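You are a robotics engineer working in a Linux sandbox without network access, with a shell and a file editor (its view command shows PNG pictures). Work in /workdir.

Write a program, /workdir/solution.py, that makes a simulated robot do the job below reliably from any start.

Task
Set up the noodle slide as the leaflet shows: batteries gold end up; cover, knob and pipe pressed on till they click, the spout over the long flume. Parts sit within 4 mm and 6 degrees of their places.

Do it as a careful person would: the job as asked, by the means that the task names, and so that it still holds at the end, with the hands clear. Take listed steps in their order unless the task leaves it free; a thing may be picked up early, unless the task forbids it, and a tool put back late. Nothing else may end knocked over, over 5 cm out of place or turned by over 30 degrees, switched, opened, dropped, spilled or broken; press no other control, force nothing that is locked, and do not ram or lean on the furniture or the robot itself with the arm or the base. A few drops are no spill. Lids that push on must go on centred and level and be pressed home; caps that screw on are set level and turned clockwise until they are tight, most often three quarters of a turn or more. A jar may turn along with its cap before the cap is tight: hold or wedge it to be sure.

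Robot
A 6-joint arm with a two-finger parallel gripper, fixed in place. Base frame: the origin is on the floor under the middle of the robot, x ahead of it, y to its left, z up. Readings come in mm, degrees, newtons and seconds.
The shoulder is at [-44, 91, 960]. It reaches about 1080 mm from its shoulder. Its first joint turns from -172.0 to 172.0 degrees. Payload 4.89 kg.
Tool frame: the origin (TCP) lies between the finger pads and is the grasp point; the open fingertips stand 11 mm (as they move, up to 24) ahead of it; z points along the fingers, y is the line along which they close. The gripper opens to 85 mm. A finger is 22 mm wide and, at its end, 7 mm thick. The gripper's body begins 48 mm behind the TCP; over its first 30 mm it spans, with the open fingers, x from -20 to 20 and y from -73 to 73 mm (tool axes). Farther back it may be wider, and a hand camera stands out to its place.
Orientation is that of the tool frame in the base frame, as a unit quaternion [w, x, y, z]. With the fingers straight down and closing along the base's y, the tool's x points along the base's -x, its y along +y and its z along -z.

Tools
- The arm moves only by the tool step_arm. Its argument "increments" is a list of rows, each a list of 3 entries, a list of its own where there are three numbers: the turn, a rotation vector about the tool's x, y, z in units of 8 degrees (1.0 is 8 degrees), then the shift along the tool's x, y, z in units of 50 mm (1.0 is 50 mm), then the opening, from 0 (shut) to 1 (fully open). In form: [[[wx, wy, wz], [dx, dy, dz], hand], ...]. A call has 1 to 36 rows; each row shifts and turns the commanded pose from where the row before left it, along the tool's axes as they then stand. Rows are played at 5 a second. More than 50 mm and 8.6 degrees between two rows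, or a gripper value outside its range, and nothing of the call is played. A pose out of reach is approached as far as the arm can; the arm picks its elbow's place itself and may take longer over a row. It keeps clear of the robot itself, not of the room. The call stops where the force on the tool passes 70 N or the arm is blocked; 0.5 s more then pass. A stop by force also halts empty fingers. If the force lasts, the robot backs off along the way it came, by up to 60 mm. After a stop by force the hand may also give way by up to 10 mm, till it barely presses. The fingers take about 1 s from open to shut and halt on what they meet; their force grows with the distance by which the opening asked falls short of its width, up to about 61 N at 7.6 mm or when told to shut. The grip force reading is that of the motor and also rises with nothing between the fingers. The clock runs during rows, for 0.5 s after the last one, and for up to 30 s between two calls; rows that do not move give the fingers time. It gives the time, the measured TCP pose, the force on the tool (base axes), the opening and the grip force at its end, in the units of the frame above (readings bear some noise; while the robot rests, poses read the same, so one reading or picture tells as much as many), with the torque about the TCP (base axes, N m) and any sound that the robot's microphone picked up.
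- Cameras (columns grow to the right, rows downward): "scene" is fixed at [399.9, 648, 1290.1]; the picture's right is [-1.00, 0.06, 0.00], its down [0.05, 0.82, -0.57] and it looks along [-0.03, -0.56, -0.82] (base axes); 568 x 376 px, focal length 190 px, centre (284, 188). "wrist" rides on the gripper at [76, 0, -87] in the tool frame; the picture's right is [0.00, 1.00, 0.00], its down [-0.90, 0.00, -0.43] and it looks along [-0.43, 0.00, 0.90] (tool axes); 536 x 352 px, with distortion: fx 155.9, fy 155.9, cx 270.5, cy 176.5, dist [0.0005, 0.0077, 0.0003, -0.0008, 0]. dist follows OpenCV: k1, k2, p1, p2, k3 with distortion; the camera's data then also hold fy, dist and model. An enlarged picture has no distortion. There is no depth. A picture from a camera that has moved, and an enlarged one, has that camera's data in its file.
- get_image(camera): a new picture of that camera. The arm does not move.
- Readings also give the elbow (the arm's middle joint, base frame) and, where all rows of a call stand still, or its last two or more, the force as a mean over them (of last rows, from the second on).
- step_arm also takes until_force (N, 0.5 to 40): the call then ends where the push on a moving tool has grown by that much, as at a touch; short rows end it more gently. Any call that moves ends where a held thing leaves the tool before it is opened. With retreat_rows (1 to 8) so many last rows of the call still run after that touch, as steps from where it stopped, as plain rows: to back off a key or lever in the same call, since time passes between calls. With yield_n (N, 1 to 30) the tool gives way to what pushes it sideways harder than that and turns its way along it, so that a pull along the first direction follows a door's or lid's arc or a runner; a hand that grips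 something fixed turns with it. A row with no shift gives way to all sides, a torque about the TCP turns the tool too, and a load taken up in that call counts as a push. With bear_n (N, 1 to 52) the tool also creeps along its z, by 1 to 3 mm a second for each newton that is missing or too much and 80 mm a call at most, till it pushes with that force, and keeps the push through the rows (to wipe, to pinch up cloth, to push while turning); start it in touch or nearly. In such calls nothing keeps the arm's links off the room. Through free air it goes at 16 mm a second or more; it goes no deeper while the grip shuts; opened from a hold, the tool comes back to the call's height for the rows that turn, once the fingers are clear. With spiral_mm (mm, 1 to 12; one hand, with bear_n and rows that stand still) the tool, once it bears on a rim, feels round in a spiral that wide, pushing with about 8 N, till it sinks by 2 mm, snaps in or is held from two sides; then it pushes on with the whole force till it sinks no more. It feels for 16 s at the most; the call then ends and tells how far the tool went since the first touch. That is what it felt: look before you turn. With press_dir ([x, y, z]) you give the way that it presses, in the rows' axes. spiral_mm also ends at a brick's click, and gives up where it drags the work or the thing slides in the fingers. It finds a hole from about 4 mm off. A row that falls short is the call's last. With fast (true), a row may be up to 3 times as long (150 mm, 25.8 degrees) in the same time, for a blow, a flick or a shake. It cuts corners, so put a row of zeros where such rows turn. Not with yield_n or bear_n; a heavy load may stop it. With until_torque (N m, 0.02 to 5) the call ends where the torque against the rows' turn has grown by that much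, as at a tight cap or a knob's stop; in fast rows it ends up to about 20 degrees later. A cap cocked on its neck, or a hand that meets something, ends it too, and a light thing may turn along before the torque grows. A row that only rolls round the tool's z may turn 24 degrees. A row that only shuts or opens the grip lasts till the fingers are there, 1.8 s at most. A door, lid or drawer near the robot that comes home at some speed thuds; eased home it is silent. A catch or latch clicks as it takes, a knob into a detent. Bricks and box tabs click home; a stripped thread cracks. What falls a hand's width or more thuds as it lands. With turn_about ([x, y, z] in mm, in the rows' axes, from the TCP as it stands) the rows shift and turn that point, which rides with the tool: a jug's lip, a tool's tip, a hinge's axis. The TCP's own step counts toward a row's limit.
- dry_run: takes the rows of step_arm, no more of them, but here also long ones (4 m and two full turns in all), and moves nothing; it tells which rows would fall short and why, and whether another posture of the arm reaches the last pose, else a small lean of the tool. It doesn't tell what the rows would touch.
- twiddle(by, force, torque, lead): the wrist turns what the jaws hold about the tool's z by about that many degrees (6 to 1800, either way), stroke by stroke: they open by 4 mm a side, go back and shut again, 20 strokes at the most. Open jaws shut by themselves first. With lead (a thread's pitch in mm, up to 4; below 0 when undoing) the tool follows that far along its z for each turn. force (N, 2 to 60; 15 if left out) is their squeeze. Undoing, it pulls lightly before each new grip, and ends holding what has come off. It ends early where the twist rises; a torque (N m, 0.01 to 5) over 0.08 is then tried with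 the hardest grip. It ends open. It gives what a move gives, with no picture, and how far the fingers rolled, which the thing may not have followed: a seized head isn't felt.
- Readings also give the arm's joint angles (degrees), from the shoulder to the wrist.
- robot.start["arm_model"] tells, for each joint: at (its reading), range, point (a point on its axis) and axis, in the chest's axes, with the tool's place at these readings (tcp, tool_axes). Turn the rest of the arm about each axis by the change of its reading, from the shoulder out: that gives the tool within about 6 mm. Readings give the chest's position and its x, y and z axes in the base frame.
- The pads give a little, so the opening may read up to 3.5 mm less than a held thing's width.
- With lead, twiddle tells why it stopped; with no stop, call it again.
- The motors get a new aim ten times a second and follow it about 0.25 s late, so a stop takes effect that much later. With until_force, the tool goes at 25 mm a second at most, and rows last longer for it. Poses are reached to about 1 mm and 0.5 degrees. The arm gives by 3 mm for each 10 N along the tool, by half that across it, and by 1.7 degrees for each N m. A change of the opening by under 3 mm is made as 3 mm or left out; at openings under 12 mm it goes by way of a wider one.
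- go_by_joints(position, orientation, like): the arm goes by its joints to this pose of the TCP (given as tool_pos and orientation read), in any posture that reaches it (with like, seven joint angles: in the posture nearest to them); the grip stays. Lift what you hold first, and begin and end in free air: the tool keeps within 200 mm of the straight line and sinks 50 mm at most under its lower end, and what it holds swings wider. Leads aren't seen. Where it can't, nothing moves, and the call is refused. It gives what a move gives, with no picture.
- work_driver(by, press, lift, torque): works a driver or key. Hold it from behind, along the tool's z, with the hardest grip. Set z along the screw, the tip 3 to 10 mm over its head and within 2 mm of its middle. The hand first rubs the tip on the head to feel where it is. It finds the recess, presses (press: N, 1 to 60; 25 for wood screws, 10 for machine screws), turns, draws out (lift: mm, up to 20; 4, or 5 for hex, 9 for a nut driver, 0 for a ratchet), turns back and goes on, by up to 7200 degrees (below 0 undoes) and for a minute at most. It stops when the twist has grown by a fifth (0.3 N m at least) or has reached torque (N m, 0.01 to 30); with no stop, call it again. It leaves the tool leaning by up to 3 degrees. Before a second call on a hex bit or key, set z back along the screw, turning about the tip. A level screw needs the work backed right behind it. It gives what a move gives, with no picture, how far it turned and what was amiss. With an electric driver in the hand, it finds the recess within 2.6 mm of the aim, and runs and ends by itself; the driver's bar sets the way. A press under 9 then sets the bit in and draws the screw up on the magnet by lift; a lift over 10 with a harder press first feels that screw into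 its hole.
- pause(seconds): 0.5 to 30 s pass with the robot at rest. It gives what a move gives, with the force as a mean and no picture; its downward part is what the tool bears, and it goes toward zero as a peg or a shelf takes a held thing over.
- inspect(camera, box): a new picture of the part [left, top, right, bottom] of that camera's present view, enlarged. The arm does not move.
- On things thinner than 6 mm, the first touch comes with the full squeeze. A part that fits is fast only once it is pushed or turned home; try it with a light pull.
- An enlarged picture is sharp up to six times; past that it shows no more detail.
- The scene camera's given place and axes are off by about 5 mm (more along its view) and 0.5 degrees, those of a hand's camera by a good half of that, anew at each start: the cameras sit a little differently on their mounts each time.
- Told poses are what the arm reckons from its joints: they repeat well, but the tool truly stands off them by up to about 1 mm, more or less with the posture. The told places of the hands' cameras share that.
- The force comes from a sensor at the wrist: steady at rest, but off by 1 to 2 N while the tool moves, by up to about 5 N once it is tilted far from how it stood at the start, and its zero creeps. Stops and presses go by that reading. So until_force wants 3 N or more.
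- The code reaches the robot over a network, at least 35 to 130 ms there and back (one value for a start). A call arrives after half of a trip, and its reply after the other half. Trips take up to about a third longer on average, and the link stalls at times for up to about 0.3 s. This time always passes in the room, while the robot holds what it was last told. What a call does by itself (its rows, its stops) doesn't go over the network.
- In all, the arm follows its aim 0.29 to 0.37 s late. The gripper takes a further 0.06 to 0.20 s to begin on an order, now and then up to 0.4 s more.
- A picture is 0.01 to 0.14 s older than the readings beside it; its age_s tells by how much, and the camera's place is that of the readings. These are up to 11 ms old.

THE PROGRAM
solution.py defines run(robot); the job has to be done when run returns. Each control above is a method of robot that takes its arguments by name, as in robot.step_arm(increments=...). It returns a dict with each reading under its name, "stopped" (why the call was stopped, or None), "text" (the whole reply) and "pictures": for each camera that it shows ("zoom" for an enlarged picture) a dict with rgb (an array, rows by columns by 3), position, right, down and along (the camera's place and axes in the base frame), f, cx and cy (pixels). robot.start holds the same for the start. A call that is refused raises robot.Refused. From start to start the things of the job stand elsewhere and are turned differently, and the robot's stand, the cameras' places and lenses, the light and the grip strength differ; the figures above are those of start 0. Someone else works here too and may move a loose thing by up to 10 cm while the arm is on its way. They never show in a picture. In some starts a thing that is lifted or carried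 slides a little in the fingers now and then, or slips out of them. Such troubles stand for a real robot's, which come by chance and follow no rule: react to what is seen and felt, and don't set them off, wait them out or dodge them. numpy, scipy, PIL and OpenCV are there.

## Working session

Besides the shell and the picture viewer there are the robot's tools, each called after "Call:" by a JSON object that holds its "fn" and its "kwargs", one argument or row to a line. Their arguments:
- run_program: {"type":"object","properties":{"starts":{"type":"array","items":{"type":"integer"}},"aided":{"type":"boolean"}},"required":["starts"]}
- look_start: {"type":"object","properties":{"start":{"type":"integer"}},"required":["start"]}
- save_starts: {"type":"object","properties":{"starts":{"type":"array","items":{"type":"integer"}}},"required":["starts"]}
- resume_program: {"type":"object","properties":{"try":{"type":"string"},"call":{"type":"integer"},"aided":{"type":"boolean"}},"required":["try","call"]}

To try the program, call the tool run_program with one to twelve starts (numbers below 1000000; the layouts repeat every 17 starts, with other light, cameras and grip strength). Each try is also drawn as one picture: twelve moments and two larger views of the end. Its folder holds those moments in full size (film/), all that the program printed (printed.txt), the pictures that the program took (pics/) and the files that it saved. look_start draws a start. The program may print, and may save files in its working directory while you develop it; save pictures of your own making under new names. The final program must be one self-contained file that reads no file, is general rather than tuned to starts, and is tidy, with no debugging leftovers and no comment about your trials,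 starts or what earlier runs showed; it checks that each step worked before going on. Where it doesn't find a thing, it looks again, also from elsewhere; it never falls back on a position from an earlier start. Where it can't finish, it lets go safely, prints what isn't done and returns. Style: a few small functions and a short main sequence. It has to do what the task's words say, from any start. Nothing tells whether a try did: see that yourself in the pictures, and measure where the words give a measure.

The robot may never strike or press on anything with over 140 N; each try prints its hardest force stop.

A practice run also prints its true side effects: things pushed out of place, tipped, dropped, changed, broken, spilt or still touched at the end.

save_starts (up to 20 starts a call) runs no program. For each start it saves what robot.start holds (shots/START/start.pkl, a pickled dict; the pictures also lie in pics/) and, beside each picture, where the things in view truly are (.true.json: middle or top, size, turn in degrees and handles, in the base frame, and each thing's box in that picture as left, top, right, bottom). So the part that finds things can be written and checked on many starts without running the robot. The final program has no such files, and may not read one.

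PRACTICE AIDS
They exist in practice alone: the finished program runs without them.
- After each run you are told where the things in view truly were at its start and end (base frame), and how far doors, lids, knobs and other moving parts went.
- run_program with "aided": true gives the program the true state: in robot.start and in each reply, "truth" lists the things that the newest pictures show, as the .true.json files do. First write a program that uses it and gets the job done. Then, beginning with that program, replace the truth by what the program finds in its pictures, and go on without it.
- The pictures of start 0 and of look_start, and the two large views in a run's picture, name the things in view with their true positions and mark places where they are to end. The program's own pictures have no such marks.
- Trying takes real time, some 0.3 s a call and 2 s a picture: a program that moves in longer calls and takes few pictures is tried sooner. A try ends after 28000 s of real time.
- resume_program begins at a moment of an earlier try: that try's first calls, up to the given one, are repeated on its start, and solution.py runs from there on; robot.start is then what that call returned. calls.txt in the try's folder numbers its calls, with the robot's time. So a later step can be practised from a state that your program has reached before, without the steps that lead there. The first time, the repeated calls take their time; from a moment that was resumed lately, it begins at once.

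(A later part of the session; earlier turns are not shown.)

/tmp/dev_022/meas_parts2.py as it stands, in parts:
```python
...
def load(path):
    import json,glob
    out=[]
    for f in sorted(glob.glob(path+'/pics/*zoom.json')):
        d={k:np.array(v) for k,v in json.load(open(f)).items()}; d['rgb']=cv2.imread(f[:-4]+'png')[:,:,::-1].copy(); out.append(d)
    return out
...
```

View /workdir/v.png

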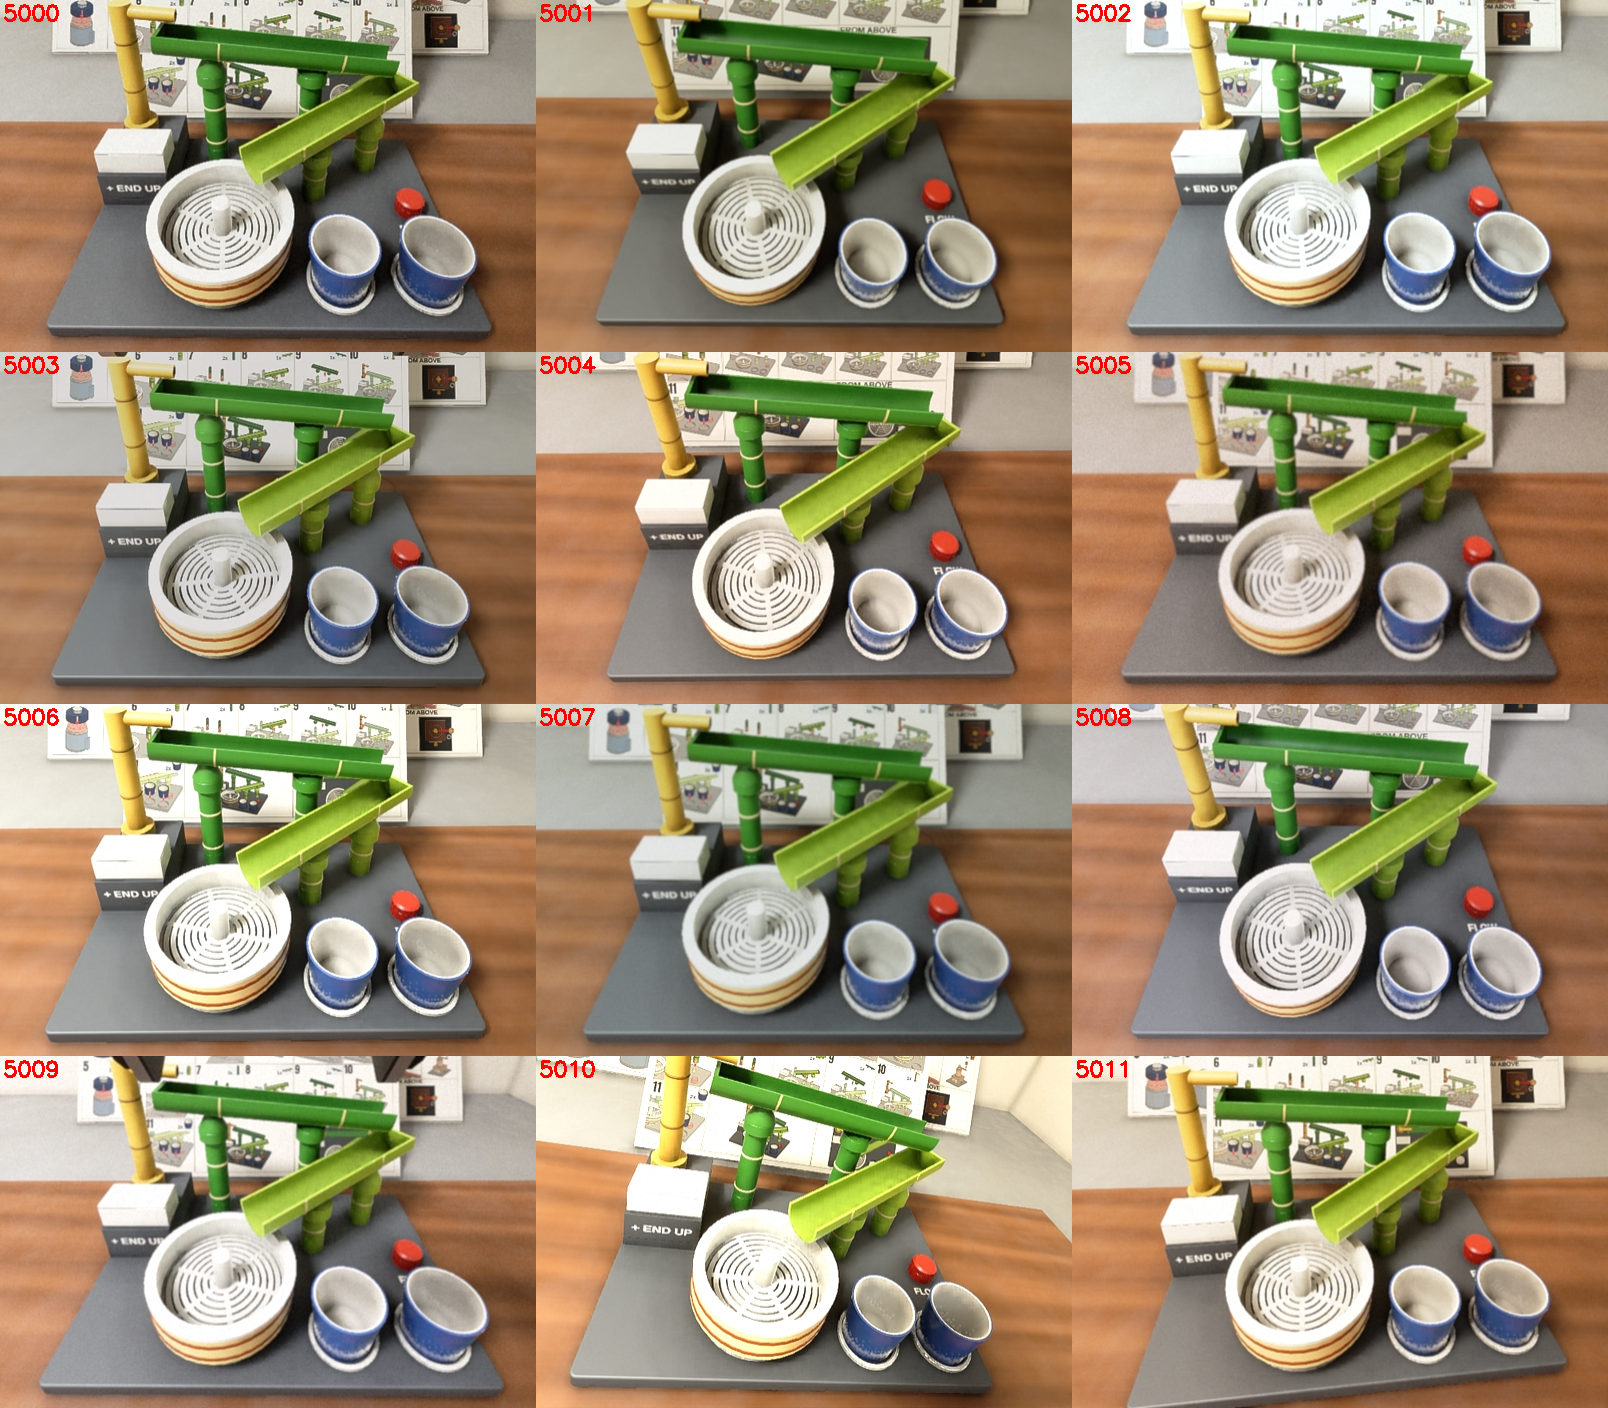

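Call:
{"fn": "run_program", "kwargs": {
  "starts": [5012,5013,5014,5015,5016]
}}

```text
start 5012: the program ran to its end; ended at 1252 s after 555 calls; force stops 0; side effects: none; picture: runs/042_start5012/film.png
truly, at the start (base frame, mm): noodle slide base middle [585.0, 200.0, 776.0], turned -90.0 degrees; pump battery middle [485.0, 0.0, 767.0], turned -31.0 degrees; dipping cup middle [769.0, -54.0, 759.0], turned -174.0 degrees; tall pillar middle [713.0, 422.0, 800.0], turned -90.0 degrees; short pillar middle [433.0, 555.0, 771.0], turned -140.0 degrees; pump battery middle [460.0, -85.0, 767.0], turned -90.0 degrees; dipping cup middle [577.0, -41.0, 765.0], turned 24.0 degrees; tall pillar middle [651.0, 422.0, 800.0], turned -90.0 degrees; short pillar middle [428.0, 333.0, 771.0], turned 90.0 degrees; noodle basin middle [677.0, -165.0, 766.0], turned -90.0 degrees; noodle strainer middle [540.0, -168.0, 760.0], turned -90.0 degrees; short flume middle [572.0, 518.0, 770.0], turned 180.0 degrees; long flume middle [575.0, 607.0, 772.0], turned 2.0 degrees; battery cover middle [413.0, 86.0, 753.0], turned -41.0 degrees; flow knob middle [435.0, 159.0, 751.0], turned -131.0 degrees; spout pipe middle [429.0, 419.0, 736.0], turned 48.0 degrees
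truly, at the end (base frame, mm): noodle slide base middle [585.0, 200.0, 776.0], turned -90.0 degrees; dipping cup middle [513.0, 67.0, 781.0], turned 124.0 degrees; tall pillar middle [660.0, 155.0, 816.0], turned -112.0 degrees; short pillar middle [648.0, 92.0, 787.0], turned -176.0 degrees; dipping cup middle [514.0, 140.0, 781.0], turned 85.0 degrees; tall pillar middle [660.0, 260.0, 816.0], turned -106.0 degrees; short pillar middle [606.0, 154.0, 787.0], turned 65.0 degrees; noodle basin middle [541.0, 239.0, 782.0], turned -53.0 degrees; noodle strainer middle [541.0, 239.0, 802.0], turned -41.0 degrees; short flume middle [620.0, 134.0, 834.0], turned 124.0 degrees; long flume middle [660.0, 195.0, 893.0], turned -90.0 degrees; battery cover middle [611.0, 334.0, 811.0], turned -90.0 degrees; flow knob middle [585.0, 60.0, 767.0], turned -143.0 degrees; spout pipe middle [665.0, 327.0, 873.0], turned -87.0 degrees; pastry board middle [585.0, 200.0, 736.0], turned -90.0 degrees; noodle slide leaflet middle [865.0, 200.0, 863.0], turned -90.0 degrees
pipe: the pipe isn't where it was
The noodle slide is set up.

start 5013: the program ran to its end; ended at 1322 s after 583 calls; force stops 0; side effects: none; picture: runs/042_start5013/film.png
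truly, at the start (base frame, mm): noodle slide base middle [585.0, 150.0, 776.0], turned -90.0 degrees; pump battery middle [443.0, -58.0, 767.0], turned -28.0 degrees; dipping cup middle [705.0, -88.0, 765.0], turned -90.0 degrees; tall pillar middle [713.0, 372.0, 800.0], turned -90.0 degrees; short pillar middle [445.0, 377.0, 771.0], turned 134.0 degrees; pump battery middle [435.0, 2.0, 767.0], turned 76.0 degrees; dipping cup middle [556.0, -92.0, 765.0], turned -45.0 degrees; tall pillar middle [651.0, 372.0, 800.0], turned -90.0 degrees; short pillar middle [527.0, 372.0, 771.0], turned -90.0 degrees; noodle basin middle [677.0, -215.0, 766.0], turned -90.0 degrees; noodle strainer middle [540.0, -218.0, 760.0], turned -90.0 degrees; short flume middle [517.0, 475.0, 770.0], turned 174.0 degrees; long flume middle [583.0, 545.0, 772.0], turned -180.0 degrees; battery cover middle [405.0, 146.0, 750.0], turned -89.0 degrees; flow knob middle [434.0, -179.0, 751.0], turned -91.0 degrees; spout pipe middle [404.0, 298.0, 750.0], turned 141.0 degrees
truly, at the end (base frame, mm): noodle slide base middle [585.0, 150.0, 776.0], turned -90.0 degrees; dipping cup middle [514.0, 19.0, 781.0], turned -119.0 degrees; tall pillar middle [660.0, 105.0, 816.0], turned -107.0 degrees; short pillar middle [606.0, 104.0, 787.0], turned 69.0 degrees; dipping cup middle [514.0, 90.0, 781.0], turned 22.0 degrees; tall pillar middle [660.0, 210.0, 816.0], turned -98.0 degrees; short pillar middle [647.0, 42.0, 787.0], turned -127.0 degrees; noodle basin middle [541.0, 190.0, 782.0], turned -51.0 degrees; noodle strainer middle [540.0, 190.0, 802.0], turned -42.0 degrees; short flume middle [619.0, 84.0, 834.0], turned 123.0 degrees; long flume middle [660.0, 145.0, 893.0],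 turned -90.0 degrees; battery cover middle [611.0, 284.0, 811.0], turned -90.0 degrees; flow knob middle [585.0, 10.0, 767.0], turned -59.0 degrees; spout pipe middle [664.0, 277.0, 873.0], turned -88.0 degrees; pastry board middle [585.0, 150.0, 736.0], turned -90.0 degrees; noodle slide leaflet middle [868.0, 169.0, 863.0], turned -90.0 degrees
pipe: the pipe doesn't go down into its place
pipe: the pipe doesn't go down into its place
The noodle slide is set up.

start 5014: the program ran to its end; ended at 1151 s after 528 calls; force stops 0; side effects: none; picture: runs/042_start5014/film.png
truly, at the start (base frame, mm): noodle slide base middle [631.0, 256.0, 776.0], turned -90.0 degrees; pump battery middle [470.0, 206.0, 767.0], turned -15.0 degrees; dipping cup middle [752.0, 19.0, 765.0], turned -90.0 degrees; tall pillar middle [757.0, 479.0, 800.0], turned -90.0 degrees; short pillar middle [633.0, 478.0, 771.0], turned -90.0 degrees; pump battery middle [508.0, -30.0, 767.0], turned -90.0 degrees; dipping cup middle [662.0, 18.0, 765.0], turned -90.0 degrees; tall pillar middle [695.0, 478.0, 800.0], turned -90.0 degrees; short pillar middle [584.0, 456.0, 771.0], turned 137.0 degrees; noodle basin middle [725.0, -108.0, 766.0], turned -90.0 degrees; noodle strainer middle [588.0, -112.0, 760.0], turned -90.0 degrees; short flume middle [650.0, 575.0, 770.0], turned 170.0 degrees; long flume middle [654.0, 700.0, 769.0], turned -25.0 degrees; battery cover middle [580.0, 16.0, 755.0], turned -90.0 degrees; flow knob middle [481.0, 98.0, 751.0], turned 118.0 degrees; spout pipe middle [504.0, 495.0, 817.0], turned 90.0 degrees
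truly, at the end (base frame, mm): noodle slide base middle [631.0, 256.0, 776.0], turned -90.0 degrees; dipping cup middle [562.0, 124.0, 781.0], turned -120.0 degrees; tall pillar middle [706.0, 212.0, 816.0], turned -102.0 degrees; short pillar middle [694.0, 148.0, 787.0], turned -59.0 degrees; dipping cup middle [560.0, 196.0, 781.0], turned -48.0 degrees; tall pillar middle [706.0, 317.0, 816.0], turned -104.0 degrees; short pillar middle [652.0, 210.0, 787.0], turned 121.0 degrees; noodle basin middle [585.0, 295.0, 782.0], turned -48.0 degrees; noodle strainer middle [587.0, 295.0, 802.0], turned -43.0 degrees; short flume middle [666.0, 189.0, 834.0], turned 124.0 degrees; long flume middle [707.0, 250.0, 893.0], turned -90.0 degrees; battery cover middle [656.0, 390.0, 811.0], turned -91.0 degrees; flow knob middle [632.0, 116.0, 767.0], turned 123.0 degrees; spout pipe middle [709.0, 384.0, 873.0], turned -88.0 degrees; pastry board middle [631.0, 256.0, 736.0], turned -90.0 degrees
The noodle slide is set up.

start 5015: the program ran to its end; ended at 1285 s after 558 calls; force stops 0; side effects: none; picture: runs/042_start5015/film.png
truly, at the start (base frame, mm): noodle slide base middle [685.0, 300.0, 776.0], turned -90.0 degrees; pump battery middle [523.0, 303.0, 767.0], turned 169.0 degrees; dipping cup middle [805.0, 62.0, 765.0], turned -90.0 degrees; tall pillar middle [813.0, 522.0, 800.0], turned -90.0 degrees; short pillar middle [708.0, 520.0, 771.0], turned 0.0 degrees; pump battery middle [560.0, 15.0, 767.0], turned -90.0 degrees; dipping cup middle [704.0, 38.0, 765.0], turned -173.0 degrees; tall pillar middle [751.0, 522.0, 800.0], turned -90.0 degrees; short pillar middle [529.0, 415.0, 771.0], turned -179.0 degrees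; noodle basin middle [831.0, -65.0, 766.0], turned 158.0 degrees; noodle strainer middle [640.0, -68.0, 760.0], turned -90.0 degrees; short flume middle [672.0, 618.0, 770.0], turned -180.0 degrees; long flume middle [639.0, 755.0, 766.0], turned 49.0 degrees; battery cover middle [526.0, 193.0, 755.0], turned 9.0 degrees; flow knob middle [530.0, 85.0, 751.0], turned 157.0 degrees; spout pipe middle [611.0, 516.0, 755.0], turned 92.0 degrees
truly, at the end (base frame, mm): noodle slide base middle [685.0, 300.0, 776.0], turned -90.0 degrees; dipping cup middle [614.0, 167.0, 781.0], turned -49.0 degrees; tall pillar middle [760.0, 255.0, 816.0], turned -100.0 degrees; short pillar middle [747.0, 191.0, 787.0], turned -1.0 degrees; dipping cup middle [614.0, 240.0, 781.0], turned -122.0 degrees; tall pillar middle [760.0, 360.0, 816.0], turned -93.0 degrees; short pillar middle [706.0, 254.0, 787.0], turned 165.0 degrees; noodle basin middle [641.0, 339.0, 782.0], turned -170.0 degrees; noodle strainer middle [640.0, 339.0, 802.0], turned -54.0 degrees; short flume middle [719.0, 233.0, 834.0], turned 124.0 degrees; long flume middle [761.0, 294.0, 893.0], turned -90.0 degrees; battery cover middle [711.0, 434.0, 811.0], turned 89.0 degrees; flow knob middle [685.0, 160.0, 767.0], turned 168.0 degrees; spout pipe middle [764.0, 427.0, 873.0], turned -87.0 degrees; pastry board middle [685.0, 300.0, 736.0], turned -90.0 degrees
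The noodle slide is set up.

start 5016: the program ran to its end; ended at 1388 s after 604 calls; force stops 0; side effects: none; picture: runs/042_start5016/film.png
truly, at the start (base frame, mm): noodle slide base middle [635.0, 300.0, 776.0], turned -90.0 degrees; pump battery middle [503.0, 87.0, 767.0], turned 160.0 degrees; dipping cup middle [755.0, 62.0, 765.0], turned -90.0 degrees; tall pillar middle [763.0, 522.0, 800.0], turned -90.0 degrees; short pillar middle [476.0, 458.0, 771.0], turned -162.0 degrees; pump battery middle [481.0, -17.0, 767.0], turned 57.0 degrees; dipping cup middle [665.0, 62.0, 765.0], turned -90.0 degrees; tall pillar middle [701.0, 522.0, 800.0], turned -90.0 degrees; short pillar middle [577.0, 522.0, 771.0], turned -90.0 degrees; noodle basin middle [760.0, -74.0, 766.0], turned -92.0 degrees; noodle strainer middle [590.0, -68.0, 760.0], turned -90.0 degrees; short flume middle [622.0, 618.0, 770.0], turned 180.0 degrees; long flume middle [741.0, 714.0, 772.0], turned -23.0 degrees; battery cover middle [585.0, 40.0, 755.0], turned 164.0 degrees; flow knob middle [454.0, -85.0, 743.0], turned -78.0 degrees; spout pipe middle [518.0, 528.0, 750.0], turned -82.0 degrees
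truly, at the end (base frame, mm): noodle slide base middle [635.0, 300.0, 776.0], turned -90.0 degrees; dipping cup middle [564.0, 169.0, 781.0], turned -45.0 degrees; tall pillar middle [710.0, 255.0, 816.0], turned -106.0 degrees; short pillar middle [656.0, 254.0, 787.0], turned 178.0 degrees; dipping cup middle [564.0, 240.0, 781.0], turned -44.0 degrees; tall pillar middle [710.0, 360.0, 816.0], turned -98.0 degrees; short pillar middle [697.0, 192.0, 787.0], turned -169.0 degrees; noodle basin middle [591.0, 340.0, 782.0], turned -49.0 degrees; noodle strainer middle [592.0, 339.0, 802.0], turned -49.0 degrees; short flume middle [669.0, 233.0, 834.0], turned 124.0 degrees; long flume middle [711.0, 294.0, 893.0], turned -90.0 degrees; battery cover middle [661.0, 434.0, 811.0], turned -90.0 degrees; flow knob middle [635.0, 160.0, 767.0], turned 31.0 degrees; spout pipe middle [713.0, 427.0, 873.0], turned -90.0 degrees; pastry board middle [635.0, 300.0, 736.0], turned -90.0 degrees
long flume: the long flume has moved
long flume: the long flume isn't where it was
The noodle slide is set up.
```

```bash
cd /workdir; python3 - <<'E'
import numpy as np,sys,cv2,glob,json
B={5000:(635,200),5001:(531,197),5002:(585,300),5003:(635,250),5004:(585,100),5005:(531,317),5006:(585,300),5007:(635,250),5008:(535,200),5009:(585,200),5010:(530,151),5011:(680,167),5012:(585,200),5013:(585,150),5014:(631,256),5015:(685,300),5016:(635,300)}
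cols=[]
for s,(x,y) in B.items():
    d=glob.glob(f'runs/04[12]_start{s}')[0]; c=json.load(open(d+'/pics/000_scene.json')); W=cv2.imread(d+'/pics/000_scene.png').shape[1]
    p=np.array([x+26,y+134,810])-c['position']; z=p@c['along']; u,v=p@c['right']/z*c['f']+c['cx'],p@c['down']/z*c['f']+c['cy']
    col=[]
    for f in sorted(glob.glob(d+'/film/*.png'))[3:7]:
        im=cv2.imread(f); k=im.shape[1]/W
        t=cv2.resize(cv2.getRectSubPix(im,(int(40*k),int(40*k)),(u*k,v*k)),(90,90),interpolation=cv2.INTER_CUBIC); cv2.putText(t,f"{s%100} {f.split('_')[-1][:-4]}",(1,10),0,.35,(0,0,255),1); col.append(t)
    cols.append(np.vstack(col))
top=np.hstack(cols)
ends=np.hstack([cv2.resize(cv2.imread(sorted(glob.glob(f'runs/042_start{s}/pics/*_zoom.png'))[-1])[::-1,::-1],(306,201),interpolation=cv2.INTER_AREA) for s in range(5012,5017)])
cv2.imwrite('v.png',np.vstack([top,ends]))
E
md5sum solution.py runs/042_start5016/solution.py runs/041_start5000/solution.py
```

```text
9b169a0ad0e563730b872e02cfc324d2  solution.py
9b169a0ad0e563730b872e02cfc324d2  runs/042_start5016/solution.py
9b169a0ad0e563730b872e02cfc324d2  runs/041_start5000/solution.py
```

View /workdir/v.png

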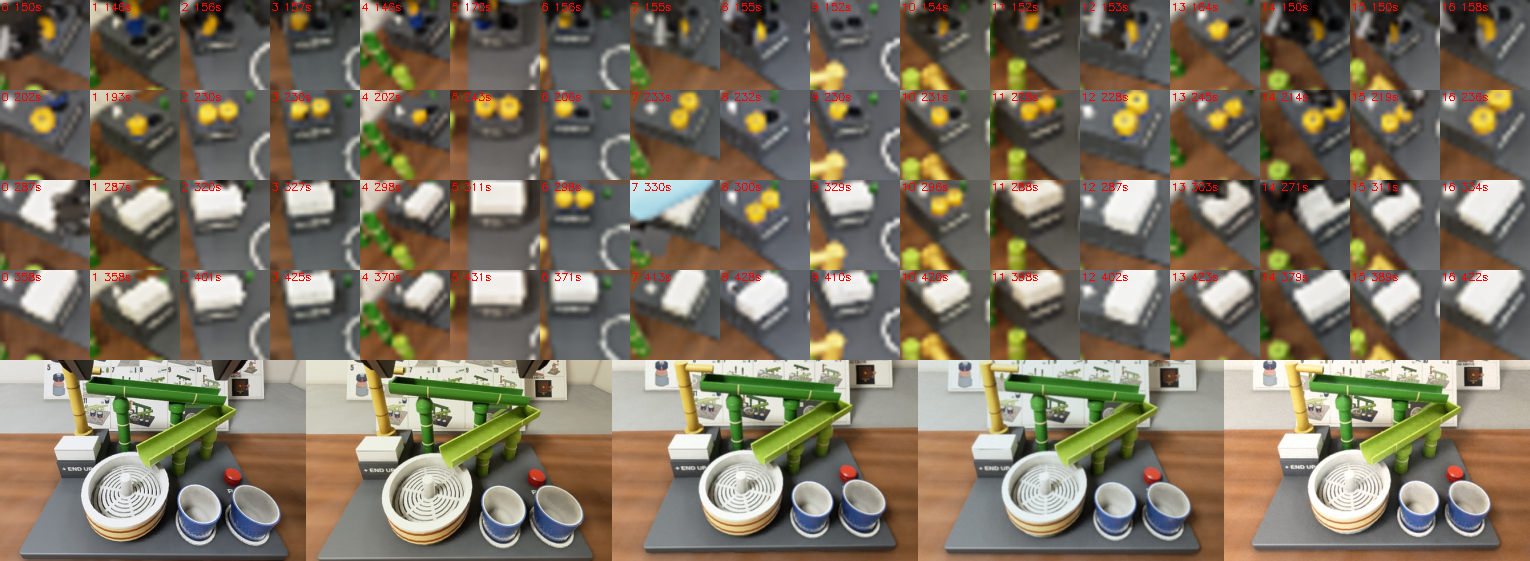

